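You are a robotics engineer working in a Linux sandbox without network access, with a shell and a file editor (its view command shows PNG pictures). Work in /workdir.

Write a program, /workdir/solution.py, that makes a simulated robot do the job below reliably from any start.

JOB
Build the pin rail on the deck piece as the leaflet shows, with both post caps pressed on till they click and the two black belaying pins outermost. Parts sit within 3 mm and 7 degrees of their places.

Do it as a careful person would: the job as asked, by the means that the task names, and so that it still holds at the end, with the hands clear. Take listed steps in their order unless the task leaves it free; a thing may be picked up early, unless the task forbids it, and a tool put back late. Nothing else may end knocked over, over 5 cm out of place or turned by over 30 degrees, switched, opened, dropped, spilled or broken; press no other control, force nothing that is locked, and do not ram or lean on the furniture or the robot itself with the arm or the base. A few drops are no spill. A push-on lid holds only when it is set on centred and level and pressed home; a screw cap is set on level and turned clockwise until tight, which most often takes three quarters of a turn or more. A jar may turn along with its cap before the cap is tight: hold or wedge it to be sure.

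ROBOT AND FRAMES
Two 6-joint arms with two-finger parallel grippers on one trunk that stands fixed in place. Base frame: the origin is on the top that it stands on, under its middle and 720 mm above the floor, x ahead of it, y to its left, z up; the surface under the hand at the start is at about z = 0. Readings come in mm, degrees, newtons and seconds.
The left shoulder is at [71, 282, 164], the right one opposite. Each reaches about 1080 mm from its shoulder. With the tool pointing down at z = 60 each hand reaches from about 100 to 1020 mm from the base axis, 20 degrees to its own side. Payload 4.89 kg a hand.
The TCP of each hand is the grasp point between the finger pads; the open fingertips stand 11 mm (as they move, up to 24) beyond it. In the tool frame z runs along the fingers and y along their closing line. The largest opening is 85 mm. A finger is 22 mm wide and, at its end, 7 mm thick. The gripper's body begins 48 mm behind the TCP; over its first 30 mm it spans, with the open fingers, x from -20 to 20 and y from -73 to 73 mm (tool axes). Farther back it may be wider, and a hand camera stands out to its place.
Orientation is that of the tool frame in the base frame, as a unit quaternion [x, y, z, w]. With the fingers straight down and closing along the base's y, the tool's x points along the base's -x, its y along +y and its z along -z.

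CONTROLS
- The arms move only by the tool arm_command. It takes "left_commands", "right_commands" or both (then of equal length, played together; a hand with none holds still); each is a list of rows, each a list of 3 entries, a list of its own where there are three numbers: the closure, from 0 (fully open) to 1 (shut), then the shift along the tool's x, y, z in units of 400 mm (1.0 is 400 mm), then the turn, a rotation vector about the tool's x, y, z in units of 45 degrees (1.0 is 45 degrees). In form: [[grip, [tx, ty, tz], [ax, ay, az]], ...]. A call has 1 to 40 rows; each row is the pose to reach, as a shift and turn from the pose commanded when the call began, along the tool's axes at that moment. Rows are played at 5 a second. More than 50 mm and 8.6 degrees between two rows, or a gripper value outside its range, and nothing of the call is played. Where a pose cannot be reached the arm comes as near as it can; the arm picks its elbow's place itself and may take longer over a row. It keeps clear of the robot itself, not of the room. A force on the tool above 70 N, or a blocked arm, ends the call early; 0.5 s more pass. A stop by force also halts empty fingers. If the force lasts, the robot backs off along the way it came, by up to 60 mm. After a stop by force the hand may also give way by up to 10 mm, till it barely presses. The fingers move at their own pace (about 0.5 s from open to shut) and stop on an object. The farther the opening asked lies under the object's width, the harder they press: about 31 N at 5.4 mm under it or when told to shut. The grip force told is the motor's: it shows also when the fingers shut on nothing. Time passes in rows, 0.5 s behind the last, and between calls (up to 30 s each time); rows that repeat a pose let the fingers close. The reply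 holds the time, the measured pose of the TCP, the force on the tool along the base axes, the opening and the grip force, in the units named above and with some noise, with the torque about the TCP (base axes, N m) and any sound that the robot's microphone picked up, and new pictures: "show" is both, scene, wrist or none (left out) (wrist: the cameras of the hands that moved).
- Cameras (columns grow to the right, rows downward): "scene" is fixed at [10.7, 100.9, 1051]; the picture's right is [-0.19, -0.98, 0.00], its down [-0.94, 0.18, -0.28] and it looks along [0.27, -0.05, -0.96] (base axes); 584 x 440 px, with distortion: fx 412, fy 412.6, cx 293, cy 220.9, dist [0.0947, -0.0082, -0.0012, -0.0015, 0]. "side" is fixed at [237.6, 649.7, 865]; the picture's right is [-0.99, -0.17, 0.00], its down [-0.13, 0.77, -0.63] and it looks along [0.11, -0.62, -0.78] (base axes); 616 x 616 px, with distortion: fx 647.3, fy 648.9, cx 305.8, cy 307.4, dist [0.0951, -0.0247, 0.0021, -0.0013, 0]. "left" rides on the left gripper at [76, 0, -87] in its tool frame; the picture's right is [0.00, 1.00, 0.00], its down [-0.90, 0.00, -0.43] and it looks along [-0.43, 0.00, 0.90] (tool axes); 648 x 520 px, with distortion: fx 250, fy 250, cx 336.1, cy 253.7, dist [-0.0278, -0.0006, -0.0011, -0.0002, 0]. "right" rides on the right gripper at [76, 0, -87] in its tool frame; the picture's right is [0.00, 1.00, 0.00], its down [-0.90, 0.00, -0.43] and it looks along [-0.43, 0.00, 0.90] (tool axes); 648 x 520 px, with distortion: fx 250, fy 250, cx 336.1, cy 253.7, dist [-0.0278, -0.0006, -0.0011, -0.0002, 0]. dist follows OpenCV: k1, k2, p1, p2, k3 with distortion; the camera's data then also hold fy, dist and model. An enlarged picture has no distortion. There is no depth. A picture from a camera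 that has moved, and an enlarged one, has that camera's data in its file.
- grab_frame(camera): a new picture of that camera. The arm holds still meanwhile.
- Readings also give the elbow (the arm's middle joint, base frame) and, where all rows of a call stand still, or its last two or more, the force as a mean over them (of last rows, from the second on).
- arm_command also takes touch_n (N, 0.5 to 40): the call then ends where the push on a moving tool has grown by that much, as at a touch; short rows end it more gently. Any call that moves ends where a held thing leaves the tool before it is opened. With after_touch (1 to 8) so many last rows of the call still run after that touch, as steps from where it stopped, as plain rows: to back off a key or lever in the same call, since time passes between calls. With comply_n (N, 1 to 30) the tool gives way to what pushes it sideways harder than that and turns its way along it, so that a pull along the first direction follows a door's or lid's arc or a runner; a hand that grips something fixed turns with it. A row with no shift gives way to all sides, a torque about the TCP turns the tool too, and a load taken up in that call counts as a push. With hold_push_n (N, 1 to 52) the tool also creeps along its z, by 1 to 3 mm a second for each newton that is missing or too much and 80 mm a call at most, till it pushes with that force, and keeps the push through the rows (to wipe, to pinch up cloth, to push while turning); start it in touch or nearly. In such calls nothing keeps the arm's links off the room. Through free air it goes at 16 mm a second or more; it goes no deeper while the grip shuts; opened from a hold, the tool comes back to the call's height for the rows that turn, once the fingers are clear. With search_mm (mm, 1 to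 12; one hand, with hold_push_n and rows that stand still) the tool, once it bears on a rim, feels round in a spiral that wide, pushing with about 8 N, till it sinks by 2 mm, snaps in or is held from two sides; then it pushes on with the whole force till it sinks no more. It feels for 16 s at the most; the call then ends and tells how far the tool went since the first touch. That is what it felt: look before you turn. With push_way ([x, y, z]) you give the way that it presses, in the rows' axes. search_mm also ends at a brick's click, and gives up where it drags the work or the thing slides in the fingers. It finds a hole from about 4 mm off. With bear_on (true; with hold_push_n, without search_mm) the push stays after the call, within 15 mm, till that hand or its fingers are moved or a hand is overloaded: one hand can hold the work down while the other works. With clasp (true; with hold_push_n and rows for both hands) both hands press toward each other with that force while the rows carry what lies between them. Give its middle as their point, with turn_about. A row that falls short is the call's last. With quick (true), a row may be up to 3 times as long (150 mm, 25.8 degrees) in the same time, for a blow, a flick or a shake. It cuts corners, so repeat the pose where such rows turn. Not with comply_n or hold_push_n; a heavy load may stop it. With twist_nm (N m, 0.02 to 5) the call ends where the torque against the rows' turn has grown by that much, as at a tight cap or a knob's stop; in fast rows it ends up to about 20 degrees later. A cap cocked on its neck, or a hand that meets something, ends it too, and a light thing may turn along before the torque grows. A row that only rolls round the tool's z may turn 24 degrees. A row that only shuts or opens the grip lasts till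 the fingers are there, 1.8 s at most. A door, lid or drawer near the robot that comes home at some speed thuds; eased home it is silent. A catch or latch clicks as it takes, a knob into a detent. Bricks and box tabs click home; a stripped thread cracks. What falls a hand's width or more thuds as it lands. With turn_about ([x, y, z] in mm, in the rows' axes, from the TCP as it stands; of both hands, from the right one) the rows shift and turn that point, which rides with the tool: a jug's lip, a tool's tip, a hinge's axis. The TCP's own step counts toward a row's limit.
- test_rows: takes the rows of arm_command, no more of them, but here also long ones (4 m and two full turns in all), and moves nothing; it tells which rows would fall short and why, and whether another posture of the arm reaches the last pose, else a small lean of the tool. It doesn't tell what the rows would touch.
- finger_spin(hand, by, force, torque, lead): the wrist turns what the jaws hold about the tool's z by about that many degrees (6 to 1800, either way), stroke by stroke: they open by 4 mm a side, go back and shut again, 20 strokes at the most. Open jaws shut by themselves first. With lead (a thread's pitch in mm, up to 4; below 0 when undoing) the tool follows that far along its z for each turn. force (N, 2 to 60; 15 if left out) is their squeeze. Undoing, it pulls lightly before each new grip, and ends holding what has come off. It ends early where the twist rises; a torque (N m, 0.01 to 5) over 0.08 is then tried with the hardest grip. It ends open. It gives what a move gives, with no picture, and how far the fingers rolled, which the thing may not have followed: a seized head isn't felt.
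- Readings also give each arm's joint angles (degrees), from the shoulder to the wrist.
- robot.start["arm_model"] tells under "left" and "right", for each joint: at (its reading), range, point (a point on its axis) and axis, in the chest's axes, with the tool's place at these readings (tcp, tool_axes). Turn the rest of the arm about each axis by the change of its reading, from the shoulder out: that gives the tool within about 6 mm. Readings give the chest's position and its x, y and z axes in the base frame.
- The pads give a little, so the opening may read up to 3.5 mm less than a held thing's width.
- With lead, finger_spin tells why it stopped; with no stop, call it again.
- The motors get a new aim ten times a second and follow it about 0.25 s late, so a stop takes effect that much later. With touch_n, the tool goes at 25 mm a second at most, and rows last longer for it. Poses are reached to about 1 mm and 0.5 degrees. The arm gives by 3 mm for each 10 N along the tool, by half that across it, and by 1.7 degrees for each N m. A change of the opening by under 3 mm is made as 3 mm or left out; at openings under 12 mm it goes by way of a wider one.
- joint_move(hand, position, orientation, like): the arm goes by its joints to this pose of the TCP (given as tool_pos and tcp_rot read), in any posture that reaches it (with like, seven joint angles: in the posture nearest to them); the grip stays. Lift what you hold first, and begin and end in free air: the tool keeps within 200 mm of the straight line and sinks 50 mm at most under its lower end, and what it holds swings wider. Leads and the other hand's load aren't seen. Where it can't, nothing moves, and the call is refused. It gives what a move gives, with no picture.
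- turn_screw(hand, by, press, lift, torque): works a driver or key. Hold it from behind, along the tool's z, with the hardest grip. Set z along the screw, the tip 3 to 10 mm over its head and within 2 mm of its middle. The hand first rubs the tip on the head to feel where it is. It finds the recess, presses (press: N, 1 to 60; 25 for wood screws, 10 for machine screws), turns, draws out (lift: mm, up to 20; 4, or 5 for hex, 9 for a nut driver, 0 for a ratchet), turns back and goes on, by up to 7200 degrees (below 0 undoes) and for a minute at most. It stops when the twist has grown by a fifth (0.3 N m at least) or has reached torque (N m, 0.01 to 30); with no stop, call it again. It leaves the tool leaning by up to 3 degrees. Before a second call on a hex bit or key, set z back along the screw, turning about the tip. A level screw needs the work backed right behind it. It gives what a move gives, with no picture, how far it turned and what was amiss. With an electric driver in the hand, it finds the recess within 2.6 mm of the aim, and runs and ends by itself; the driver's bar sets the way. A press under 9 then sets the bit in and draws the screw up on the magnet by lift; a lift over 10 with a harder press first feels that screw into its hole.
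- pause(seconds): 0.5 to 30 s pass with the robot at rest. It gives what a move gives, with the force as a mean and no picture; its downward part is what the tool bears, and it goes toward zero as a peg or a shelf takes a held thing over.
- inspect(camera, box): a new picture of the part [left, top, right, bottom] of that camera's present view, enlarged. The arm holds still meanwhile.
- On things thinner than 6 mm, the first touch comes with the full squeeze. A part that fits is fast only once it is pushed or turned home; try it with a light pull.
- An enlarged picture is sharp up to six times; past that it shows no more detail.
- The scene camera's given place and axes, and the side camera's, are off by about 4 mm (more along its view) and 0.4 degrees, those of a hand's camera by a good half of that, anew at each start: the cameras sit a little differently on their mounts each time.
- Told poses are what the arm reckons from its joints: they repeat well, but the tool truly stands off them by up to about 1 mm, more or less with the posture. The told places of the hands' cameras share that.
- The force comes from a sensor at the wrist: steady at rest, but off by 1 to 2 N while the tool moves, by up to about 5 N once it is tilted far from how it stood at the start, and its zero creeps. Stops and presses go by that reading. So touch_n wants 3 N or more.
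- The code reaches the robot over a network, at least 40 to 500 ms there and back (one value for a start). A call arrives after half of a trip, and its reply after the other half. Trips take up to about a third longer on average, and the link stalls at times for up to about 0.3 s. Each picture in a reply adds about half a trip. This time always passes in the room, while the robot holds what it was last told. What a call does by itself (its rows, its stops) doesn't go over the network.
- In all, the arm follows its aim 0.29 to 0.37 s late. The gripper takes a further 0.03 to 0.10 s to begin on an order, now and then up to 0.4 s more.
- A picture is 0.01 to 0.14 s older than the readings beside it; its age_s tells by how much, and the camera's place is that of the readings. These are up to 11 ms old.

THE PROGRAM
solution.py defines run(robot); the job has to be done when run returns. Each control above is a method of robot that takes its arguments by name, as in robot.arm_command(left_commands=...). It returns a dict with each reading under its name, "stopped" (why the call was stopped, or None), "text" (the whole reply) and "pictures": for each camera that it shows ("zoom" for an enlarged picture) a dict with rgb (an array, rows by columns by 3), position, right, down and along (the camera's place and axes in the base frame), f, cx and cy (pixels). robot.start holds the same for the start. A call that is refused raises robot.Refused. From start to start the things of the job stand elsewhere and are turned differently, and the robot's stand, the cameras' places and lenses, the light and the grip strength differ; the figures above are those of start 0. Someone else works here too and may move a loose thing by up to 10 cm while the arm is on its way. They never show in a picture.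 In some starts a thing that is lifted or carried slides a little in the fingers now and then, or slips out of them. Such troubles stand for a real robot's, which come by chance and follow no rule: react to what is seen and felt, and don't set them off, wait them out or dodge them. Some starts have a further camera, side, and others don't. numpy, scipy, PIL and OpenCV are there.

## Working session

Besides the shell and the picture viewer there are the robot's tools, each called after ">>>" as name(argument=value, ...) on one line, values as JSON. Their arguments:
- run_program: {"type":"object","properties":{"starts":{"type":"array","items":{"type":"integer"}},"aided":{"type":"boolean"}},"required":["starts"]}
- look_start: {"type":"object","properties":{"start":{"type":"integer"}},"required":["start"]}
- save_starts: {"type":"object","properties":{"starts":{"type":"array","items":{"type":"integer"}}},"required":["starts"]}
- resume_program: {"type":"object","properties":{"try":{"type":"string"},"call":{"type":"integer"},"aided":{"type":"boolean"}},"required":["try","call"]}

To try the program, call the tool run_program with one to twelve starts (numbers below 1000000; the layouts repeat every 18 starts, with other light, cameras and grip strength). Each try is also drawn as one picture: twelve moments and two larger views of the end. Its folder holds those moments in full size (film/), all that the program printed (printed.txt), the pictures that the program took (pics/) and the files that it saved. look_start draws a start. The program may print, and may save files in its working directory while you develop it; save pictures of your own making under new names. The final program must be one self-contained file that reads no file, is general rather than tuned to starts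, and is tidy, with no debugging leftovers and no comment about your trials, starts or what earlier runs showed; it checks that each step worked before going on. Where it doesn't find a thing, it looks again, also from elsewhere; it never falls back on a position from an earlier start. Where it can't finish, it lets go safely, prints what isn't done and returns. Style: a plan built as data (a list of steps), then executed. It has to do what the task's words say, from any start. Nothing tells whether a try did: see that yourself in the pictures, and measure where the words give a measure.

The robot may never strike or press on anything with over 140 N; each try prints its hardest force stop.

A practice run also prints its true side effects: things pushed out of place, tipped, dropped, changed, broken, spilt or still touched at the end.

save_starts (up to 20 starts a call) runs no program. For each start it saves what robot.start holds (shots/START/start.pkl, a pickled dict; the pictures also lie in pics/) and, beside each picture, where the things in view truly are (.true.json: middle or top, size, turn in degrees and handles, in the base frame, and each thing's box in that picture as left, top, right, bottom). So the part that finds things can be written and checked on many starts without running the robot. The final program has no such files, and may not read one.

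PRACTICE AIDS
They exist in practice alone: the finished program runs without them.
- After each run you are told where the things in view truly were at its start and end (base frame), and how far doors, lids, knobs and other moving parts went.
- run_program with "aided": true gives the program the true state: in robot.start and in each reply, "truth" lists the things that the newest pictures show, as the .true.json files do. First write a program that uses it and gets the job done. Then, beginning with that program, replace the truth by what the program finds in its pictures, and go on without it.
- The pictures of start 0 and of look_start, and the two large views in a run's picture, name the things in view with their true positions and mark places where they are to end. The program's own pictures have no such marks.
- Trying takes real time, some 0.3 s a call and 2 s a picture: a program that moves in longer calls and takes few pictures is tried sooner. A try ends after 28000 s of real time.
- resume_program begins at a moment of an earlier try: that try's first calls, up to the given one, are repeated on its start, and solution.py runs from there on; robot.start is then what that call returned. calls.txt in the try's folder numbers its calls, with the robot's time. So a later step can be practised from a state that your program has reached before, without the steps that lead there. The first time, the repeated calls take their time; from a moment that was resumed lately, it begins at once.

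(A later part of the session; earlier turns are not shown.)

```bash
cd /workdir && cat src/d_arm.py src/e_bench.py
```

```text
# ---------------------------------------------------------------- the arms


class Trouble(Exception):
    """A move or a check did not go as planned."""


def stride(start, goal):
    """The length of a move, with a turn counted as the shift that takes as long."""
    return max(np.divide(apart(start, goal), (1, 0.15)))


def line(start, goal, pace=40.0):
    """The poses of the rows that lead straight to a goal, at most pace mm apart."""
    count = int(stride(start, goal) / pace) + 1
    return [between(start, goal, (k + 1) / count) for k in range(count)]


class Arm:
    """An arm with its hand and its camera, and what it holds."""

    def __init__(self, robot, name):
        self.robot, self.name = robot, name
        self.read(robot.start)
        self.aim, self.opening = self.pose, OPEN
        self.load = self.hold = self.origin = None
        self.clicks = 0
        model = robot.start["arm_model"][name]
        chest = shift(*robot.start["chest position"])
        chest[:3, :3] = np.transpose(robot.start["chest axes"])
        self.pivots = carry(chest, model["point"])
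        self.axes = unit(np.array(model["axis"])) @ chest[:3, :3].T
        self.limits = np.transpose(model["range"])
        self.first_joints, self.first_pose = np.array(model["at"]), self.pose
        self.frame = robot.start["pictures"][name]
        self.camera = inv(self.pose) @ camera_pose(self.frame)
        self.mount, self.palette = np.eye(4), None

    def call(self, control, **arguments):
        try:
            return control(**arguments)
        except self.robot.Refused as refusal:
            raise Trouble(f"the robot refused: {refusal}") from refusal

    def read(self, reply):
        self.pose = shift(*reply[f"{self.name}_tool_pos"])
        self.pose[:3, :3] = Rotation.from_quat(reply[f"{self.name}_tcp_rot"]).as_matrix()
        self.gap = reply[f"{self.name}_finger_gap"]
        self.joints = np.array(reply[f"{self.name}_joint angles"])

    def forward(self, joints):
        """The tool's pose, and a point and the axis of each joint."""
        pose, pivots, axes = np.eye(4), [], []
        for pivot, axis, change in zip(self.pivots, self.axes, joints - self.first_joints):
            pivots.append(carry(pose, pivot))
            axes.append(pose[:3, :3] @ axis)
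            pose = pose @ shift(*pivot) @ turn(*axis * change) @ shift(*-pivot)
        return pose @ self.first_pose, np.array(pivots), np.array(axes)

    def solve(self, pose):
        """The joint angles that reach a pose with the elbow up, or None."""
        joints = self.first_joints.copy()
        for _ in range(30):
            tool, pivots, axes = self.forward(joints)
            error = np.r_[(pose[:3, 3] - tool[:3, 3]) / 8, turn_of(pose @ inv(tool))]
            if norm(error) < 0.01:
                joints[6] = (joints[6] + 180) % 360 - 180
                inside = (joints >= 0.98 * self.limits[0]) & (joints <= 0.98 * self.limits[1])
                return joints if inside.all() and joints[3] > 20 and 25 < joints[5] < 155 else None
            rates = np.hstack([np.radians(np.cross(axes, tool[:3, 3] - pivots)) / 8, axes])
            step = rates @ np.linalg.solve(rates.T @ rates + 1e-3 * np.eye(6), error)
            joints += step * min(1, 25 / abs(step[:6]).max())
        return None

    def bones(self, joints):
        """The corners of the line along the links, from the foot to the flange."""
        tool, pivots, _ = self.forward(joints)
        across = unit(pivots[1] - pivots[0])
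        elbow = pivots[3] + across * dot(pivots[1] - pivots[3], across)
        return np.array([pivots[0] * (1, 1, 0), *pivots[:2], elbow, *pivots[3:],
                         carry(tool, (0, 0, -190))])

    def links(self, joints):
        """The middles of balls that cover the links; the first eight stay over the foot."""
        bones = self.bones(joints)
        return np.concatenate(np.linspace(bones[:-1], bones[1:], 8, axis=1))

    def bodies(self, joints, pose, gap):
        """The links and the hand as things that are in the way."""
        bones = self.bones(joints)
        ball = np.vstack([circle(40, z, 6) for z in (-40, 40)] + [circle(58, 0, 6)])
        links = Solid([swept(ball, pair) for pair in zip(bones, bones[1:])], None, 500)
        return [Body([links]), Body(gripper(gap), pose)]

    def strain(self, pose):
        """How awkward a pose is: leant, turned, or too near or far."""
        return (angle(pose[:3, 2], -UP) / 15 + angle(pose[:3, 1], DOWN[:3, 1]) / 120
                + abs(norm(pose[:2, 3] - self.pivots[0, :2]) - 520) / 300)

    def rows(self, poses):
        steps = [inv(self.aim) @ pose for pose in poses]
        return {f"{self.name}_commands": [
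            [1 - self.opening / OPEN, (step[:3, 3] / 400).tolist(), (turn_of(step) / 45).tolist()]
            for step in steps]}

    def sweep(self, start, goal, pace=40.0):
        """The poses of the rows that turn the joints evenly from one pose to another, or None."""
        ends = self.solve(start), self.solve(goal)
        if ends[0] is None or ends[1] is None:
            return None
        poses = [self.forward(joints)[0] for joints in np.linspace(*ends, 9)]
        longest = max(map(stride, poses, poses[1:]))
        return [self.forward(joints)[0] for joints in np.linspace(*ends, int(8 * longest / pace) + 2)]

    def reaches(self, *poses):
        """Whether the robot says that it can come down on these poses in turn."""
        start, goal = (raised(pose, max(0, 220 - pose[2, 3])) for pose in (self.pose, poses[0]))
        way = self.sweep(start, goal, 150.0)
        return bool(way) and "fall short" not in self.call(
            self.robot.test_rows, **self.rows(way + list(poses)))["text"]

    def reckon_aim(self, poses, touched):
        """Works out the pose that the robot now aims at, since the next rows count from it."""
        aims = poses[-1:]
        if touched:
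            aims = [aim for ends in zip([self.aim] + poses, poses) for aim in line(*ends, 0.5)]
        aim = min(aims, key=lambda aim: norm((aim - self.pose)[:3, 3]))
        self.aim = between(aim, self.pose, 0.4 if max(apart(aim, self.pose)) < 1.5 else 1)

    def play(self, poses, **options):
        """Moves through poses; a move that isn't meant to touch anything has to arrive."""
        for first in range(0, len(poses), 26):
            piece = poses[first:first + 26]
            reply = self.call(self.robot.arm_command, **self.rows(piece), **options)
            self.read(reply)
            self.reckon_aim(piece, touched=bool(options and reply["stopped"]))
            self.clicks += "snap" in str(reply.get("heard"))
            if self.load:
                self.load.pose = self.pose @ self.hold
                if self.gap < 2.5 or "left the" in (reply["stopped"] or ""):
                    raise Trouble(f"the {self.load.kind.name} slipped out of the fingers")
            if options and reply["stopped"]:
                return
            if not options and (reply["stopped"] or apart(self.pose, piece[-1])[0] > 25):
                raise Trouble(f"the {self.name} arm did not arrive ({reply['stopped']})")

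    def move(self, goal, pace=40.0, **options):
        self.play(line(self.aim, goal, pace) + [goal], **options)

    def settle(self, goal, points):
        """Moves until points that ride with the hand are within 0.4 mm of their goals."""
        points = carry(inv(self.pose), points)
        for _ in range(3):
            self.play(line(self.aim, raised(goal, 3), 10) + [goal] * 2)
            if abs(carry(self.pose, points) - carry(goal, points))[:, :2].max() < 0.4:
                return

    def grip(self, opening):
        self.opening = opening
        self.play([self.aim] * 3)

    def picture(self, points):
        """An enlarged picture that takes in these points."""
        seen = carry(inv(self.pose @ self.camera @ self.mount), points)
        rays = np.clip(seen / np.maximum(seen[:, 2:], 1), (-2, -2, 1), (2, 2, 1))
        pixels = cv2.projectPoints(rays, np.zeros(3), np.zeros(3), lens_matrix(self.frame),
                                   np.asarray(self.frame.get("dist", np.zeros(5)), float))[0][:, 0]
        size = np.array(self.frame["rgb"].shape[1::-1])
        low, high = np.clip([pixels.min(0), pixels.max(0)], 0, size)
        half = size * np.clip(((high - low) / size).max(), 1 / 6, 0.9) / 2
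        middle = np.clip((low + high) / 2, half, size - half)
        window = np.r_[middle - half, middle + half].astype(int).tolist()
        picture = self.call(self.robot.inspect, camera=self.name, box=window)["pictures"]["zoom"]
        self.pose = camera_pose(picture) @ inv(self.camera)
        return picture


# ---------------------------------------------------------------- the bench

BEARINGS = range(0, 360, 45)
# Rounds of looks for missing parts: a spot from the board's middle, and the sides to look from.
SEARCH = [[(-10, y, BEARINGS) for y in (-140, 140)],
          [(-10, y, (side,)) for side in (0, 180) for y in (140, -140)],
          [(x, y, BEARINGS) for x, y in ((60, 400), (-170, 170), (-170, -170), (60, -400))]]


def cheapest_first(options):
    return [option[1:] for option in sorted(options, key=lambda option: option[0])]


class Bench:
    """What is known of the things on the bench, and how the hands get about among them."""

    def __init__(self, robot, kit):
        self.robot, self.kit = robot, kit
        self.arms = [Arm(robot, "left"), Arm(robot, "right")]
        self.board, self.deck, self.leaflet = Body(BOARD), Body(DECK), Body(LEAFLET)
        self.fixtures = [self.board, self.deck, self.leaflet, Body(TRUNK)]
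        self.room, self.parts, self.hints, self.waiting = [], [], [], {}

    # Getting about

    def obstacles(self, arm, part):
        """All that an arm must keep clear of, the other arm in its waiting place included."""
        other = [body for each, bodies in self.waiting.items() if each is not arm for body in bodies]
        things = self.room + self.fixtures + self.parts + other
        return [thing for thing in things if thing is not part]

    def clear(self, arm, pose, gap, margin, part=None):
        """Whether the hand and the arm fit at a pose, leaving aside the part that it handles."""
        things = self.obstacles(arm, part)
        for solid, more in zip(gripper(gap), (0, 1.5)):
            hand = Body([solid], pose)
            if any(hand.meets(thing, margin + more + 4 * (thing is self.leaflet)) for thing in things):
                return False
        joints = arm.solve(pose)
        if joints is None:
            return False
        balls = arm.links(joints)[8:]
        return all(thing.distance(balls, LINK_RADIUS).min() >= LINK_RADIUS for thing in things)

    def passable(self, arm, pose, margin):
        """Whether the hand and its load can pass through a pose."""
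        if not arm.load:
            return self.clear(arm, pose, arm.opening, margin)
        if not self.clear(arm, pose, round(arm.gap), margin, arm.load):
            return False
        load = arm.load.at(pose @ arm.hold)
        return (load.distance(arm.links(arm.solve(pose)), LINK_RADIUS).min() >= LINK_RADIUS
                and not any(load.meets(thing, margin) for thing in self.obstacles(arm, arm.load)))

    def route(self, arm, goal):
        """The rows' poses that go up, across and down to a goal; a load goes low and slowly."""
        corners, levels, pace = Body(gripper(0)).corners, (160, 220, 285, 110, 70), 40
        if arm.load:
            corners = np.vstack([corners, carry(arm.hold, arm.load.corners)])
            levels, pace = sorted(levels), 20
        for level in levels:
            start, end = (raised(pose, max(0, level - carry(pose, corners)[:, 2].min()))
                          for pose in (arm.aim, goal))
            up, down = line(arm.aim, start, 0.75 * pace), line(end, goal, 0.75 * pace)
            across = arm.sweep(start, end, pace)
            if (across and all(self.passable(arm, pose, 0) for pose in up[1:] + down)
                    and all(self.passable(arm, pose, 10) for pose in across[1:-1])):
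                return up + across + [end] + down + [goal]
        raise Trouble(f"the {arm.name} hand finds no free way")

    def waiting_place(self, arm):
        x = min(self.leaflet.pose[0, 3] - 20, 540)
        return shift(x, 470 if arm.name == "left" else -380, 370) @ DOWN

    def park(self, arm):
        goal = self.waiting_place(arm)
        if apart(arm.pose, goal)[0] > 15:
            arm.play(self.route(arm, goal))

    def take_turn(self, arm):
        """One arm works at a time, while the other waits aside."""
        for other in self.arms:
            if other is not arm:
                self.park(other)
        return arm

    def travel(self, arm, goal, opening):
        self.arm = self.take_turn(arm)
        if arm.palette is None:
            self.calibrate(arm)
        arm.opening = opening
        arm.play(self.route(arm, goal))

    def effort(self, arm, pose):
        return arm.strain(pose) + 1.5 * (arm is not self.arm)

    # Looking

    def look(self, arm, points):
        picture = arm.picture(points)
        hands = [body for each in self.arms
                 for body in each.bodies(each.joints, each.pose, max(round(each.gap) - 2, 0))]
        return View(picture, arm.mount, arm.palette, self.fixtures + self.parts + hands)

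    def vantage(self, spot, distance, bearings, arms):
        """An arm, a pose from which its camera sees a spot, and the bearing of its sight."""
        probes = spot + np.vstack([circle(radius, 5, 8) for radius in (8, 25)])
        gaze = carry(turn(y=-8), UP)
        options = []
        for tilt, bearing in product((16, 32), bearings):
            sight = carry(turn(z=bearing) @ turn(y=-tilt), -UP)
            eye = spot - distance * sight
            hidden = np.any([thing.hides(eye, probes) for thing in self.fixtures + self.parts], 0)
            for arm, yaw in product(arms, BEARINGS):
                pose = turn(z=yaw) @ DOWN
                pose = swing(carry(pose, gaze), sight) @ pose
                pose = shift(*eye - carry(pose, arm.camera[:3, 3])) @ pose
                options.append((self.effort(arm, pose) + 6 * hidden.mean(), arm, pose, bearing, eye))
        for arm, pose, bearing, eye in cheapest_first(options):
            if self.clear(arm, pose, OPEN, 10):
                balls, ray = arm.links(arm.solve(pose)), np.linspace(eye, spot, 12)
                unblocked = norm(balls[:, None] - ray, axis=2).min() > LINK_RADIUS + 15
                if unblocked and self.take_turn(arm).reaches(pose):
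                    return arm, pose, bearing
        raise Trouble("no hand can look there")

    def view_of(self, spot, radius, bearings=BEARINGS):
        """Takes a hand to where it sees round a spot; returns the view and its bearing."""
        arm, pose, bearing = self.vantage(spot, max(260, 1.9 * radius), bearings, self.arms)
        self.travel(arm, pose, OPEN)
        return self.look(arm, spot + circle(radius, 0)), bearing

    def find_fixtures(self, picture):
        """Finds the board, the deck and the leaflet roughly, in a fixed camera's picture."""
        view = View(picture)
        rough, results = find_board(view), []
        for yaw in (0, 180):
            self.board.pose = rough @ turn(z=yaw)
            self.deck.pose = self.board.pose @ DECK_ON_BOARD
            view.read_palette(self.deck)
            both = [self.board, self.deck]
            free = dict.fromkeys(both, Freedom(rough, 10, 10, 0.1, 0.1, 0.1, 3))
            results.append((fit([(view, body) for body in both], free, (15, 10, 5, 2)), self.board.pose))
        sureness, self.board.pose = max(results, key=lambda result: result[0])
        self.deck.pose = self.board.pose @ DECK_ON_BOARD
        contrast, self.leaflet.pose = find_leaflet(view, self.board)
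        return sureness > 0.65 and contrast > 0.07

    def begin(self):
        """Finds the fixtures, drawing the hands back if they are in the way, and then the parts."""
        reach = np.vstack([arm.links(arm.joints) for arm in self.arms])
        cameras = [name for name in ("scene", "side") if name in self.robot.start["pictures"]]
        for attempt, camera in enumerate(cameras * 3):
            if self.find_fixtures(self.robot.grab_frame(camera=camera)["pictures"][camera]):
                break
            for arm, y in zip(self.arms, (400, -310)):
                arm.move(raised(arm.pose, 370 - arm.pose[2, 3]))
                arm.move(shift(460 - 10 * attempt, y, 370) @ DOWN)
        else:
            raise Trouble("the board and the leaflet are not to be seen")
        self.room = room(max(self.leaflet.extent[:, 0].max(), reach[:, 0].max() + 75),
                         min(RIGHT_WALL, reach[:, 1].min() - LINK_RADIUS - 10))
        for arm in self.arms:
            place = self.waiting_place(arm)
            self.waiting[arm] = arm.bodies(arm.solve(place), place, OPEN)
        self.calibrate(self.take_turn(self.arm))
        self.survey()

    def calibrate(self, arm):
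        """Finds the deck, and from it and the open fingers how a camera sits on its hand."""
        arm.opening = OPEN
        bearings = list(BEARINGS)
        for _ in range(3):
            _, pose, bearing = self.vantage(self.deck.centre, 300, bearings, [arm])
            bearings.remove(bearing)
            arm.play(self.route(arm, pose) + [pose] * 2)
            far = self.look(arm, carry(self.deck.pose, box((-100, 100), (-160, 160), (0,))))
            near = self.look(arm, carry(arm.pose, box((-18, 18), (-52, 52), (-24, 18))))
            near.palette, near.blockers = far.read_palette(self.deck), []
            fingers = Body(pads(arm.gap), arm.pose)
            together = [self.board, self.deck, self.leaflet]
            free = dict.fromkeys(together, Freedom(self.deck.pose, 15, 15, 0.01, 0.001, 0.001, 2))
            fit([(far, self.deck)], free, (25, 15, 8, 4))
            free.update(dict.fromkeys((far, near), Freedom(near.pose, 3, 3, 3, 0.25, 0.25, 0.25)))
            if fit([(far, self.deck), (near, fingers)], free, (6,) + WIDE) > 0.75:
                arm.mount, arm.palette = inv(arm.pose @ arm.camera) @ near.pose, far.palette
                return
        raise Trouble(f"the {arm.name} camera does not make out the deck and its own fingers")

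    def missing(self):
        """The kinds of which fewer parts are known than the kit has."""
        kinds = {kind.name: kind for kind in self.kit}.values()
        return [kind for kind in kinds if sum(part.kind is kind for part in self.parts)
                < sum(each is kind for each in self.kit)]

    def add(self, part, views):
        """Takes note of a part, unless it is one that is known already."""
        if part and all(norm(part.centre - other.centre) > 8 for other in self.parts):
            self.parts.append(part)
            for view in views:
                view.blockers.append(part)

    def forget(self, part):
        """Marks a part as one that has to be found again."""
        self.parts.remove(part)
        self.hints.append((part.kind, np.minimum(part.centre, (np.inf, np.inf, 40))))

    def check_holders(self, views):
        for view, kind in product(views, self.missing()):
            for x, y in kind.holders:
                part = Body(kind.solids, self.board.pose @ shift(x, y), kind)
                freedom = Freedom(part.pose, 1.5, 1.5, 0.3, 0.5, 0.5, 0.5)
                if filled([view], part) > 0.5 and match([view], part, freedom, FINE) > 0.7:
                    self.add(part, views)

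    def examine(self, kind, spot):
        """Looks at a spot from two sides; returns the part of this kind that is there, or None."""
        radius = 1.15 * Body(kind.solids).radius + 45
        first, bearing = self.view_of(spot, radius)
        if not any(blobs(first, kind, spot[2])):
            return None
        with suppress(Trouble):
            second, _ = self.view_of(spot, radius, [bearing + more for more in (135, 180, 225)])
            return locate([first, second], kind, spot)
        second, _ = self.view_of(spot, radius, [bearing - 90, bearing + 90])
        return locate([first, second], kind, spot)

    def survey(self):
        """Looks for the missing parts: where they were last seen, then in ever wider rounds."""
        while self.hints:
            with suppress(Trouble):
                self.add(self.examine(*self.hints.pop()), [])
        for stations in SEARCH:
            if not self.missing():
                return
            views = []
            for x, y, bearings in stations:
                with suppress(Trouble):
                    views.append(self.view_of(self.board.pose[:3, 3] + (x, y, 0), 200, bearings)[0])
            self.check_holders(views)
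            for kind in self.missing():
                tried = []
                while any(each is kind for each in self.missing()) and len(tried) < 4:
                    fresh = [blob for view in views for blob in blobs(view, kind)
                             if blob.likeness > -0.5 and blob.spot[0] > 0 and abs(blob.spot[1]) < 560
                             and all(norm(blob.spot - spot) > 30 for spot in tried)]
                    if not fresh:
                        break
                    tried.append(max(fresh, key=lambda blob: blob.likeness).spot)
                    with suppress(Trouble):
                        self.add(self.examine(kind, tried[-1]), views)
```

```bash
cd /workdir && cat src/f_job.py
```

```text
# ---------------------------------------------------------------- choosing a grasp

HOVER = 20
LEANS = range(-165, 180, 15)
MOST_LEAN = 66
FREE_SPOTS = [(-55, 200), (-85, 215), (-30, 225), (85, 90), (85, -90), (-90, 100), (-90, -90)]

# grip: the tool's pose on the part     width: the gap that holds it     opening: the gap before
Grasp = namedtuple("Grasp", "arm part grip width opening")


def ways_across(kind):
    """The directions from which fingers can shut on a part's sides, with the heights for it."""
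    return [(turn(z=spin) @ turn(y=180 + lean), kind.grips)
            for spin, lean in product(kind.spins, LEANS)]


def ways_endwise(kind):
    """The same for fingers that shut on a part's two ends."""
    length = np.ptp(Body(kind.solids).corners[:, 2])
    return [(turn(z=spin) @ turn(x=side), [length / 2])
            for spin, side in product(range(0, 360, 15), (90, -90)) if length < OPEN - 20]


def grips(part, way, heights, width):
    """The tool's poses on a part for one direction, the firmest first."""
    kind, downhill = part.kind, -np.sign((part.pose @ way)[2, 0])
    spots = [(0, depth) for depth in (kind.depth, kind.depth / 2 + 1, 3.5)]
    spots += [(5, 7), (7, 3.5), (1.5, 3), (-1.5, 3), (-6, 3.5), (0, 1), (0, -1)]
    for (across, depth), height in product(spots, heights):
        if depth >= 3 or kind is RAIL:
            yield shift(z=height) @ way @ shift(-across * downhill, 0, depth - fingertip(width))


def lean_of(pose):
    return angle(pose[:3, 2], -UP)


def backed(pose, distance):
    """A tool pose drawn back upward, in the plane of its finger plates."""
    return shift(*distance * unit(UP - pose[2, 1] * pose[:3, 1])) @ pose


class Planner:
    """Chooses how to take hold of parts, with regard to where they are to go."""

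    def __init__(self, bench):
        self.bench = bench
        self.tried = []

    def setbacks(self, pose):
        """How often the hand has already tried much the same pose."""
        return sum(distance < 40 and degrees < 20
                   for distance, degrees in (apart(pose, other) for other in self.tried))

    def opening_for(self, arm, part, pose, width):
        """An opening with which the hand can come down on a part and shut, or None."""
        if self.bench.clear(arm, pose, width, 0.7, part):
            for opening in (width + 20, width + 12, width + 7):
                if all(self.bench.clear(arm, backed(pose, back), opening, 0.7, part)
                       for back in (0, 15, 35, 60)):
                    return opening
        return None

    def can_let_go(self, grasp, pose, above):
        """Whether the hand has room to come down to a pose, to open, and to rise again."""
        return all(self.bench.clear(grasp.arm, at, grasp.width + more, 0.5, grasp.part)
                   for at, more in ((pose, 9), (pose, 0), (above, 9)))

    def seatings(self, grasp, step):
        """The turns of a part in its seat that leave room for the hand, each with its drop."""
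        kind, seat = step.kind, self.bench.deck.pose @ step.seat
        options = []
        for end, spin, drop in product(kind.ends, kind.spins, (0, kind.slack)):
            twist = turn(x=end) @ turn(z=spin)
            pose = raised(seat @ twist @ grasp.grip, drop)
            if lean_of(pose) < MOST_LEAN + 8:
                options.append((grasp.arm.strain(pose) + 2 * bool(drop), twist, drop, pose))
        for twist, drop, pose in cheapest_first(options):
            above = raised(pose, kind.entry + HOVER - drop)
            if self.can_let_go(grasp, pose, above):
                yield twist, drop, (above, pose)

    def grasps(self, parts, ways, serves):
        """Grasps that fit and serve a purpose, the easiest first; each way comes with its cost."""
        options = [(cost + self.bench.effort(arm, pose) + 2 * self.setbacks(pose), arm, part, way, heights)
                   for part, (cost, way, heights), arm in product(parts, ways, self.bench.arms)
                   if lean_of(pose := part.pose @ shift(z=heights[0]) @ way) < MOST_LEAN]
        for arm, part, way, heights in cheapest_first(options):
            width = round(np.ptp(part.corners @ way[:3, 1]))
            for grip in grips(part, way, heights, width):
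                grasp = Grasp(arm, part, grip, width, self.opening_for(arm, part, part.pose @ grip, width))
                if grasp.opening and serves(grasp):
                    yield grasp
                    break

    def direct_grasps(self, parts, step):
        """Grasps that serve both for picking up and for seating."""
        seats = [step.seat @ turn(x=end) @ turn(z=spin) for end in step.kind.ends for spin in (0, 180)]
        ways = [(lean / 12 + (lean / 45) ** 2, way, heights) for way, heights in ways_across(step.kind)
                if (lean := min(lean_of(seat @ way) for seat in seats)) < MOST_LEAN]
        return self.grasps(parts, ways, lambda grasp: any(self.seatings(grasp, step)))

    def in_reach(self, grasp):
        pose = grasp.part.pose @ grasp.grip
        return self.bench.take_turn(grasp.arm).reaches(backed(pose, 60), pose)

    def grasp_for(self, parts, step):
        """The easiest grasp with which one of these parts can be seated, or None."""
        for grasp in self.direct_grasps(parts, step):
            if self.in_reach(grasp) and any(grasp.arm.reaches(*poses) for _, _, poses
                                            in islice(self.seatings(grasp, step), 3)):
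                return grasp
        return None

    def places(self, part):
        """Poses in which a part can be laid down in the open."""
        axis = part.pose[:3, 2]
        upright = part.kind is CAP and axis[2] > 0.7
        level = swing(axis, UP if upright else axis * (1, 1, 0)) @ placed(part.pose, np.zeros(3))
        for (x, y), yaw in product(FREE_SPOTS, sorted(range(-135, 181, 45), key=abs)):
            laid = part.at(self.bench.board.pose @ shift(x, y) @ turn(z=yaw) @ level @ shift(*-part.middle))
            place = raised(laid.pose, BOARD_TOP - laid.extent[:, 2].min())
            laid.pose = raised(place, 11)
            if not any(laid.meets(thing, 10) for thing in self.bench.obstacles(None, part)):
                yield place

    def transfer_for(self, part, step):
        """A grasp and a place to lay a part down so that it can then be seated, or None."""
        def handy(place):
            pose, part.pose = part.pose, place
            found = any(self.direct_grasps([part], step))
            part.pose = pose
            return found

        ways = [(0, *way) for way in ways_across(part.kind)] + [(2, *way) for way in ways_endwise(part.kind)]
        places = list(islice(filter(handy, self.places(part)), 6))
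        for grasp in filter(self.in_reach, self.grasps([part], ways, bool)):
            for place in places:
                pose = place @ grasp.grip
                if self.can_let_go(grasp, pose, raised(pose, 50)) and grasp.arm.reaches(pose):
                    return grasp, place
        return None


# ---------------------------------------------------------------- building

PECKS = [(0, 0), (0, 0), (0, 0.7), (0.6, -0.4), (-0.6, -0.4), (1.3, 0.6), (-1.3, 0.6), (0, -1.4)]
Step = namedtuple("Step", "stage name action kind seat")


def misfit(part, seat):
    """How far a part's ends are from their places in a seat: sideways, and upward."""
    ends = box((0,), (0,), (part.corners[:, 2].min(), part.corners[:, 2].max()))
    errors = min((carry(part.pose, ends) - carry(seat @ turn(x=end), ends)
                  for end in part.kind.ends), key=norm)
    return norm(errors[:, :2], axis=1).max(), errors[:, 2].max()


class Builder:
    """Carries out the steps of the plan on a bench."""

    def __init__(self, bench):
        self.bench, self.planner = bench, Planner(bench)
        self.done = {}

    def loose_parts(self, kind):
        return [part for part in self.bench.parts
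                if part.kind is kind and part not in self.done.values()]

    def lose(self, part, why):
        self.bench.forget(part)
        self.done = {name: other for name, other in self.done.items() if other is not part}
        return Trouble(f"the {part.kind.name} {why}")

    # Measuring

    def measure_deck(self, view, around):
        """The deck's pose as a picture has it, from all that stands firmly on it."""
        deck = self.bench.deck
        known = {body: body.pose for body in [deck, *self.done.values()]}
        firm = [body for body in known if body is deck or body.kind.spins is not ROUND]
        freedom = Freedom(shift(*around), 2, 2, 0.7, 0.15, 0.15, 0.4)
        sureness = fit([(view, body) for body in firm], dict.fromkeys(firm, freedom))
        seen = deck.pose if sureness > FOUND else known[deck]
        change = inv(known[deck]) @ seen
        slide = np.r_[change[:2, 3], 0, 0, 0, turn_of(change)[2]]
        for body, pose in known.items():
            body.pose = nudged(pose, known[deck], slide / 2)
        return seen

    def measure_load(self, arm, step):
        """Finds how the part sits in the fingers, and returns the view of it and its seat."""
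        part = arm.load
        view = self.bench.look(arm, np.vstack([swept(part.extent, square(8, 0)), self.surroundings(step)]))
        part.pose = arm.pose @ arm.hold
        if track(view, part, Freedom(arm.pose @ shift(z=12), 3, 0.5, 3, 1, 5, 1)) < FOUND:
            raise Trouble(f"the {part.kind.name} is not to be made out in the fingers")
        arm.hold = inv(arm.pose) @ part.pose
        return view

    def surroundings(self, step):
        """Points round the mouth of a seat, for a picture to take in."""
        radius = 38 if step.kind is POST else 25
        return (self.bench.deck.pose @ step.seat)[:3, 3] + circle(radius, step.kind.entry)

    def shows_seated(self, view, part, step, tolerance):
        seat = self.measure_deck(view, part.centre) @ step.seat
        part.pose = seat
        sureness = match([view], part, Freedom(shift(*part.centre), 0.5, 0.5, 3, 0.7, 0.7, 0.5))
        sideways, upward = misfit(part, seat)
        part.pose = self.bench.deck.pose @ step.seat
        return sureness > FOUND and sideways < 2.5 and upward < tolerance

    def is_seated(self, part, step, tolerance, view=None):
        """Whether a part is in its seat; where a view leaves doubt, it is looked at again."""
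        view = view or self.bench.look(self.bench.arm, np.vstack([part.extent, self.surroundings(step)]))
        for bearings in ((0, 45, 315), (135, 180, 225), None):
            if self.shows_seated(view, part, step, tolerance):
                return True
            if bearings:
                view, _ = self.bench.view_of(part.centre, part.radius + 25, bearings)
        return False

    # Handling

    def pick(self, grasp):
        arm, part, grip, width, opening = grasp
        before = part.centre
        self.planner.tried.append(part.pose @ grip)
        self.bench.travel(arm, backed(part.pose @ grip, 60), opening)
        view = self.bench.look(arm, swept(part.extent, square(15, 0)))
        sureness = track(view, part, Freedom(shift(*before), 4, 4, 0.7, 0.7, 0.7, 3))
        if sureness < FOUND or norm(part.centre - before) > 6:
            raise self.lose(part, "is not to be seen where it was")
        pose = part.pose @ grip
        arm.move(backed(pose, 55))
        arm.move(backed(pose, 6), 5, touch_n=5)
        if apart(arm.pose, pose)[0] < 9:
            arm.move(pose, 2.5, touch_n=4)
        if apart(arm.pose, pose)[0] > 3:
            raise self.lose(part, "could not be reached: the fingers touched something")
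        arm.grip(0)
        if not -4 < arm.gap - width < 2.5:
            arm.grip(opening)
            raise self.lose(part, "was not between the fingers")
        hold = inv(arm.pose) @ part.pose
        arm.load, arm.hold, arm.origin = part, shift(y=-(hold @ grip)[1, 3]) @ hold, part.pose
        arm.move(raised(arm.aim, 40), 10)

    def lower(self, arm, seat, end):
        """Lowers the held part to a height over its seat, jiggling it where it may catch."""
        kind, goal = arm.load.kind, seat @ inv(arm.hold)
        height = kind.entry + 3
        arm.settle(raised(goal, height), arm.load.extent)
        for peck, (x, y) in enumerate(PECKS):
            jiggle = np.roll(circle(0.5, 0, 4), peck, 0) + (x, y, 0)
            poses = [shift(*jiggle[k % 4] + z * UP) @ goal
                     for k, z in enumerate(np.arange(height, end + 2, -1.2))]
            arm.play(poses + [raised(goal, end)] * 2, touch_n=kind.push)
            height = misfit(arm.load, seat)[1] + 1.5
            if height < max(end, 0) + 5:
                return

    def insert(self, grasp, step):
        """Brings the held part into its seat, measuring both anew before each try."""
        arm, part, kind = grasp.arm, grasp.part, step.kind
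        for _ in range(8):
            seatings = self.planner.seatings(grasp._replace(grip=inv(arm.hold)), step)
            choice = next((each for each in seatings if arm.reaches(*each[2])), None)
            if choice is None:
                raise Trouble(f"the hand has no room to seat the {kind.name} as it is held")
            twist, drop, (above, _) = choice
            if max(apart(arm.pose, above)) > 15:
                self.bench.travel(arm, above, 0)
            arm.move(above, 10)
            view = self.measure_load(arm, step)
            seat = self.measure_deck(view, self.surroundings(step).mean(0)) @ step.seat @ twist
            sideways, upward = misfit(part, seat)
            if sideways > 4 or abs(upward - kind.entry - HOVER) > 4:
                continue
            self.lower(arm, seat, drop or -1)
            self.measure_load(arm, step)
            sideways, upward = misfit(part, seat)
            if sideways < 4 and upward < kind.slack + 1:
                return
            arm.move(raised(arm.aim, kind.entry + HOVER - upward), 5)
        raise Trouble(f"the {kind.name} does not go into its seat")

    def release(self, arm):
        arm.load = None
        arm.grip(round(arm.gap) + 9)
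        arm.move(backed(arm.aim, 50), 12)

    def lay_down(self, arm, place):
        part = arm.load
        self.bench.travel(arm, raised(place @ inv(arm.hold), 45), 0)
        self.lower(arm, place, -2)
        self.bench.forget(part)
        self.release(arm)

    def free_hand(self):
        """After trouble: the hand rises, and a part that is still held goes back where it lay."""
        arm = self.bench.arm
        try:
            arm.move(raised(arm.aim, np.clip(200 - arm.pose[2, 3], 0, 45)), 12)
            if arm.load:
                self.lay_down(arm, arm.origin)
        finally:
            if arm.load and arm.gap < 2.5:
                self.bench.forget(arm.load)
                arm.load = None

    def bring_out(self, part, step):
        """Moves a part that can't be seated from where it lies to a better place."""
        transfer = self.planner.transfer_for(part, step)
        if transfer is None:
            raise self.lose(part, "lies where no hand can take it")
        grasp, place = transfer
        self.pick(grasp)
        self.lay_down(grasp.arm, place)

    # The actions that steps name

    def mount(self, step):
        """Takes a loose part, sets it into its seat and sees that it sits there."""
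        tolerance = 4.0 if step.kind is CAP else 2.0
        for _ in range(3):
            self.bench.survey()
            parts = self.loose_parts(step.kind)
            if not parts:
                raise Trouble(f"no loose {step.kind.name} is to be seen")
            for part in parts:
                if max(np.abs(misfit(part, self.bench.deck.pose @ step.seat))) < tolerance + 1:
                    return part
            grasp = self.planner.grasp_for(parts, step)
            if grasp is None:
                self.bring_out(parts[0], step)
                continue
            self.pick(grasp)
            self.insert(grasp, step)
            self.release(grasp.arm)
            if not self.is_seated(grasp.part, step, tolerance):
                raise self.lose(grasp.part, "does not sit in its seat")
            return grasp.part
        raise Trouble(f"the {step.kind.name} does not come to lie handily")

    def press(self, step):
        """Presses a cap home with the shut fingertips, harder each time, till it clicks."""
        bench = self.bench
        cap = min((part for part in self.done.values() if part.kind is CAP),
                  key=lambda part: misfit(part, bench.deck.pose @ step.seat))
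        touches = [raised(step.seat, CAP_HEIGHT + fingertip(0)) @ turn(z=yaw) @ DOWN for yaw in (0, 90, -90)]
        for arm, touch in product([bench.arm] + bench.arms, touches):
            pose = bench.deck.pose @ touch
            if bench.clear(arm, pose, 0, 1, cap) and bench.take_turn(arm).reaches(pose):
                break
        else:
            raise Trouble("no hand has room to press the cap")
        bench.travel(arm, raised(pose, 45), 40)
        if not self.is_seated(cap, step, 4.5):
            raise self.lose(cap, "does not sit on its post")
        pose = bench.deck.pose @ touch
        bench.travel(arm, raised(pose, 25), 0)
        arm.move(raised(pose, 8), 10)
        arm.move(raised(pose, -2), 2, touch_n=4)
        arm.clicks = 0
        for force in (30, 42, 52):
            arm.play([arm.aim] * 10, hold_push_n=force)
            if arm.clicks:
                break
        arm.move(raised(arm.aim, 40), 10)
        bench.travel(arm, raised(pose, 45), 40)
        if not self.is_seated(cap, step, 2.0 if arm.clicks else 1.0):
            raise Trouble("the cap has not clicked home")
        return cap

    # Carrying out

    def is_due(self, step, plan):
        """Whether a step is still open while all earlier stages are done."""
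        return step.name not in self.done and all(
            other.name in self.done for other in plan if other.stage < step.stage)

    def attempt(self, step):
        try:
            if self.bench.arm.load:
                raise Trouble("the hand is not free")
            part = step.action(self, step)
        except Trouble as trouble:
            print(f"Trouble with '{step.name}': {trouble}")
            with suppress(Trouble):
                self.free_hand()
        else:
            self.done[step.name] = part
            self.planner.tried.clear()
            print(f"Done: {step.name}")

    def review(self, plan):
        """Looks over the whole build; steps whose part is not in its seat are open again."""
        view, _ = self.bench.view_of(self.bench.deck.centre + 80 * UP, 140, (0, 45, 315))
        for step in plan:
            part = self.done.get(step.name)
            if part and not self.is_seated(part, step, 4.0 if step.kind is CAP else 2.5, view):
                print(f"Trouble with '{step.name}': {self.lose(part, 'has left its seat')}")

    def carry_out(self, plan, rounds=3, tries=5):
        for _ in range(rounds):
            for step, _ in product(plan, range(tries)):
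                if self.is_due(step, plan):
                    self.attempt(step)
            self.review(plan)
            if len(self.done) == len(plan):
                return


def make_plan():
    """The leaflet's stages in their order; each seat is a pose on the top of the deck."""
    mount, press = Builder.mount, Builder.press
    sides = list(zip(("right", "left"), MORTISES))
    pins = [BLACK_PIN] + 4 * [WOODEN_PIN] + [BLACK_PIN]
    return [
        *(Step(1, f"set the {side} post", mount, POST, shift(0, y, -15)) for side, y in sides),
        Step(2, "lay the rail", mount, RAIL, shift(z=72) @ turn(z=90) @ turn(y=90)),
        *(Step(3, f"set the {side} cap", mount, CAP, shift(0, y, 79)) for side, y in sides),
        *(Step(4, f"press the {side} cap", press, CAP, shift(0, y, 79)) for side, y in sides),
        *(Step(5, f"set a {kind.name} in hole {number}", mount, kind, shift(0, y, 47))
          for number, (kind, y) in enumerate(zip(pins, PIN_HOLES), 1)),
    ]


def run(robot):
    plan = make_plan()
    bench = Bench(robot, [step.kind for step in plan if step.action is Builder.mount])
    builder = Builder(bench)
    try:
        bench.begin()
        builder.carry_out(plan)
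    except Trouble as trouble:
        print(f"Stopping: {trouble}")
    for arm in bench.arms:
        with suppress(Trouble):
            bench.park(arm)
    undone = [step.name for step in plan if step.name not in builder.done]
    print("Not done: " + ", ".join(undone) if undone else "The pin rail is built.")
```

```bash
cd /workdir && cat debug.py offl.py dev.py ed.py build.sh mont.py; ls runs; ls tmp | head -80; df -h /workdir | tail -1
```

```text
# ======== development only: logging, overlays, replies
import pickle as _pk, time as _time, traceback as _tb, sys as _sys
np.set_printoptions(precision=2, suppress=True, linewidth=200)
_LOG=[]; _REC=[]; _N=[0,0]; _TRUTH=[None]; _CLOCK=[0]; _OUT=['']; _SAMPLES=[]
def _log(*a): _LOG.append(f'[{_N[0]} {_CLOCK[0]:.0f}s] '+' '.join(str(x) for x in a))
def _P(p): return f'{p[:3,3].round(1)} z{p[:3,2].round(2)} x{p[:3,0].round(2)}'
class _Proxy:
    def __init__(s,r): s.r=r; s.start=dict(r.start); s.Refused=r.Refused; _REC.append(s.strip(s.start))
    def strip(s,r):
        r=dict(r)
        if r.get('pictures'): r['pictures']={k:{**p,'rgb':None} for k,p in r['pictures'].items()}
        return r
    def __getattr__(s,n):
        def f(**k):
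            try: r=getattr(s.r,n)(**k)
            except s.Refused as e: _N[0]+=1; _REC.append(str(e)); _log('REFUSED',n,e); raise
            _N[0]+=1; _REC.append(s.strip(r)); _CLOCK[0]=r.get('clock',_CLOCK[0])
            if r.get('truth'): _TRUTH[0]=r['truth']
            if n=='arm_command':
                h='left' if 'left_commands' in k else 'right'
                extra=[l for l in r['text'].splitlines() if not l.startswith(('left_','right_','clock','chest','left joints','right joints','stopped in','stops so far','hardest'))]
                _log('   cmd',h,len(k[h+'_commands']),{a:b for a,b in k.items() if 'commands' not in a} or '',r[h+'_tool_pos'],'F',r[h+'_force'],'gap',r[h+'_finger_gap'],*extra,(r['stopped'] or '')[:70])
            elif n=='test_rows' and 'every' not in r['text']: _log('   test',r['text'][:170])
            return r
        return f
def _overlay(view,bodies,tag):
    im=np.uint8(255*(np.clip(view.rgb,0,255)/255)**.75)[...,::-1].copy()
    for b in bodies:
        for s in b.solids:
            if not s.colour: continue
            p,o,d=find_edges(view,b,s,0.5)
            if not len(p): continue
            for q,e,t in zip(view.pixels(p),d,2.5*np.hypot(.12,.5*view.grain(p))):
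                cv2.circle(im,(int(q[0]*16),int(q[1]*16)),16,(0,255,0) if abs(e)<t else (255,0,255),-1,cv2.LINE_AA,4)
    _N[1]+=1; cv2.putText(im,f'{view.n} {tag}',(5,20),0,.6,(0,255,255),2); cv2.imwrite(f'{_OUT[0]}o{_N[1]:03d}_{view.n}_{tag.split()[0]}.jpg',im)
    _SAMPLES.append((view.n,tag,view.pose,view.palette and tuple(view.palette),[(b.kind.name if b.kind else b.solids[0].colour,b.pose) for b in bodies],view.hand,view.state))
def _wrap(owner,name,after):
    old=owner[name] if isinstance(owner,dict) else getattr(owner,name)
    def new(*a,**k):
        t=_time.process_time(); r=old(*a,**k); after(r,_time.process_time()-t,*a,**k); return r
    owner.__setitem__(name,new) if isinstance(owner,dict) else setattr(owner,name,new)
_Q=[0,0]
def _true(part):
    c=[np.array(t['centre']) for t in _TRUTH[0] or [] if 'centre' in t]
    return 'err '+str(min((part.centre-x for x in c),key=norm).round(1)) if c else ''
def _look(v,t,b,arm,pts): v.n=_N[0]; v.hand=(arm.pose,arm.gap); v.state=([x.pose for x in b.fixtures],[(p.kind.name,p.pose) for p in b.parts]); b.views=getattr(b,'views',[])[-3:]+[v]
_wrap(Bench,'look',_look)
_wrap(globals(),'fit',lambda r,t,*a:_Q.__setitem__(0,r))
_wrap(globals(),'match',lambda r,t,*a:_Q.__setitem__(1,r))
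def _cal(r,t,b,arm):
    _log('calibrated',arm.name,f'{_Q[0]:.2f}',arm.mount[:3,3],turn_of(arm.mount),'deck',b.deck.pose[:3,3],turn_of(b.deck.pose),'leaflet',b.leaflet.pose[:2,3],arm.palette)
    _overlay(b.views[-2],[b.deck],'caldeck'); _overlay(b.views[-1],[Body(pads(arm.gap),arm.pose)],'calpads')
_wrap(Bench,'calibrate',_cal)
def _hold(r,t,b,views):
    _log('holders',[p.kind.name for p in b.parts])
    for v in views:
        _overlay(v,b.parts,'survey')
        for k in b.missing(): _log('  blobs',v.n,k.name,[(round(float(x.likeness),2),x.spot[:2].round().tolist()) for x in blobs(v,k)])
_wrap(Bench,'check_holders',_hold)
def _loc(r,t,views,kind,near):
    q=match(views,r.at(r.pose),Freedom(r.pose,.1,.1,.1,.1,.1,.1),FINE) if r else 0
    _log('locate',kind.name,near.round(),f'{t:.1f}s',r and f'{r.centre.round(1)} {_P(r.pose)} q {q:.2f} fill {filled(views,r):.2f} {_true(r)}')
    for v in views: _overlay(v,[r] if r else [],f'locate {kind.name} {q:.2f}')
_wrap(globals(),'locate',_loc)
def _trk(r,t,v,b,f):
    _log('track',b.kind.name,f'q {r:.2f} fill {filled([v],b):.2f}',b.centre.round(1),_true(b),'inhand',(inv(v.hand[0])@b.pose)[:3,3],np.degrees((inv(v.hand[0])@b.pose)[:3,2])); _overlay(v,[b],f'track {b.kind.name} {r:.2f}')
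_wrap(globals(),'track',_trk)
def _md(r,t,s,v,around):
    C=r@inv(s.bench.deck.pose); _log('deck',f'q {_Q[0]:.2f}',carry(C,around)-around,turn_of(C),'now',s.bench.deck.pose[:2,3],turn_of(s.bench.deck.pose)[2].round(2))
    if _Q[0]<0.8 or 1:
        bs=[b for b in dict.fromkeys([s.bench.deck,*s.done.values()]) if not b.kind or b.kind.spins is not ROUND]; old=[b.pose for b in bs]
        for b in bs: b.pose=C@b.pose
        _overlay(v,bs,f'deck {_Q[0]:.2f}')
        for b,p in zip(bs,old): b.pose=p
_wrap(Builder,'measure_deck',_md)
def _mf(r,t,part,seat):
    who=_sys._getframe(2).f_code.co_name
    if who in('insert','shows_seated','lower'): _log('misfit',who,part.kind.name,np.round(r,2),f'q {_Q[1]:.2f}')
    if who=='shows_seated': _overlay(_sys._getframe(2).f_locals['view'],[part],f'seated {part.kind.name} {_Q[1]:.2f}')
_wrap(globals(),'misfit',_mf)
def _G(r): return f'{r.arm.name} tool {_P(r.part.pose@r.grip)} grip {_P(r.grip)} {r.width} {r.opening}'
_wrap(Planner,'grasp_for',lambda r,t,s,parts,step:_log('GRIP',step.name,f'{t:.1f}s',r and _G(r)))
_wrap(Planner,'transfer_for',lambda r,t,s,part,step:_log('TRANSFER',step.name,f'{t:.1f}s',r and _G(r[0])+' to '+_P(r[1])))
_print=print
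def print(*a):
    _log('>>>',*a)
    if not str(a[0]).startswith('Done'): _print(*a)
_run=run
def run(robot):
    t=_time.process_time()
    try: _run(_Proxy(robot))
    except BaseException: _log(_tb.format_exc()); _print(_tb.format_exc()[-900:])
    finally:
        _log('cpu',_time.process_time()-t)
        open(_OUT[0]+'log.txt','w').write('\n'.join(_LOG)+'\n'); _pk.dump(_SAMPLES,open(_OUT[0]+'samples.pkl','wb'))
        if not _OUT[0]:
            for r in _REC:
                if isinstance(r,dict):
                    for p in (r.get('pictures') or {}).values(): p['rgb']=None
            _pk.dump(_REC,open('replies.pkl','wb'))
"""offline access to the views that a dev run logged"""
import pickle, json, glob, numpy as np, cv2
from dev import *
def load_views(g,run,tags=None):
    S=pickle.load(open(f'{run}/samples.pkl','rb')); R=pickle.load(open(f'{run}/replies.pkl','rb'))
    K={k.name:k for k in (g['POST'],g['RAIL'],g['CAP'],g['WOODEN_PIN'],g['BLACK_PIN'])}
    files=sorted(glob.glob(f'{run}/pics/*_zoom.png'),key=lambda f:int(f.split('/')[-1].split('_')[0]))
    files=dict(zip([n for n,r in enumerate(R) if n and isinstance(r,dict) and 'zoom' in (r.get('pictures') or {})],files))
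    for n,tag,pose,pal,bodies,hand,state in S:
        if tags and not any(tag.startswith(t) for t in tags): continue
        pic=dict(R[n]['pictures']['zoom']); pic['rgb']=cv2.imread(files[n])[...,::-1]
        fx=[g['Body'](s,p) for s,p in zip((g['BOARD'],g['DECK'],g['LEAFLET'],g['TRUNK']),state[0])]
        parts=[g['Body'](K[k].solids,p,K[k]) for k,p in state[1]]
        v=g['View'](pic,palette=pal and g['Palette'](*pal[:len(g['Palette']._fields)]),blockers=fx+parts+[g['Body'](g['gripper'](max(round(hand[1])-2,0)),hand[0])])
        v.pose=pose; v.n=n; v.tag=tag; v.hand=hand; v.fx=fx; v.parts=parts
        v.bodies=[]
        for k,p in bodies:
            if k in K:
                b=g['Body'](K[k].solids,p,K[k])
                near=[q for q in parts if q.kind is b.kind and np.linalg.norm(q.centre-b.centre)<12]
                if near: b=near[0]; b.prior=b.pose; b.pose=p
                v.bodies.append(b)
        yield v
import pickle, glob, sys, time
def load_src(names='abc'):
    g={}
    for f in sorted(glob.glob('/workdir/src/*.py')):
        if f.split('/')[-1][0] in names: exec(compile(open(f).read(),f,'exec'),g)
    return g
def overlay(g,view,bodies,reach=0.5):
    import numpy as np, cv2
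    im=np.uint8(255*(np.clip(view.rgb,0,255)/255)**.75)[...,::-1].copy()
    for b in bodies:
        for s in b.solids:
            if not s.colour: continue
            p,o,d=g['find_edges'](view,b,s,reach)
            if not len(p): continue
            tol=2.5*np.hypot(.12,.5*view.grain(p))
            for q,e,t in zip(view.pixels(p),d,tol):
                cv2.circle(im,(int(q[0]*16),int(q[1]*16)),14,(0,255,0) if abs(e)<t else (255,0,255),-1,cv2.LINE_AA,4)
    return im
def sheet(ims,out,cols=3):
    import numpy as np, cv2
    h=max(i.shape[0] for i in ims); w=max(i.shape[1] for i in ims)
    W=np.zeros((h*((len(ims)+cols-1)//cols),w*cols,3),np.uint8)
    for k,i in enumerate(ims): W[h*(k//cols):h*(k//cols)+i.shape[0],w*(k%cols):w*(k%cols)+i.shape[1]]=i
    if W.shape[1]>1950: W=cv2.resize(W,None,fx=1950/W.shape[1],fy=1950/W.shape[1],interpolation=cv2.INTER_AREA)
    cv2.imwrite(out,W)
def sub(path,*pairs):
    path='/workdir/'+path; s=open(path).read()
    for a,b in zip(pairs[::2],pairs[1::2]):
        assert s.count(a)==1,(s.count(a),a)
        s=s.replace(a,b)
    open(path,'w').write(s)
def span(path,a,b,new):
    """replaces from the start of a up to (not including) b"""
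    path='/workdir/'+path; s=open(path).read(); assert s.count(a)==1,(s.count(a),a)
    i=s.index(a); j=s.index(b,i+1) if b else len(s)
    open(path,'w').write(s[:i]+new+s[j:])
#!/bin/sh
# ./build.sh        -> final solution.py ; ./build.sh dev [extra.py] -> with logging
cd /workdir
if [ "$1" = dev ]; then cat src/*.py debug.py $2 > solution.py; else cat src/*.py > solution.py; fi
python3 -c "import solution" && wc -l solution.py
import sys
from PIL import Image
out=sys.argv[1]; cols=int(sys.argv[2]); fs=sys.argv[3:]
ims=[Image.open(f) for f in fs]
w=max(i.width for i in ims);h=max(i.height for i in ims)
W=Image.new('RGB',(w*cols,h*((len(ims)+cols-1)//cols)))
for k,i in enumerate(ims): W.paste(i,(w*(k%cols),h*(k//cols)))
if W.width>1950: W=W.resize((1950,W.height*1950//W.width),Image.LANCZOS)
W.save(out)
002_start5
003_start6
004_start11
005_start14
005_start17
005_start4
005_start9
006_start11
007_start11
007_start9
008_start9
009_start9
010_start9
011_start9
012_start0
012_start1
012_start2
012_start3
012_start4
012_start5
D11.pkl
cal.pkl
cal.py
col.py
dims.py
dims2.py
ecc.py
expo.py
hue.py
leaf.png
m.jpg
m0.png
m1.png
m2.png
m3.png
meas.py
park.py
prof.py
src_v1
t_scene.py
walls.py
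/dev/vda        252G  2.4G   79G   3% /
```

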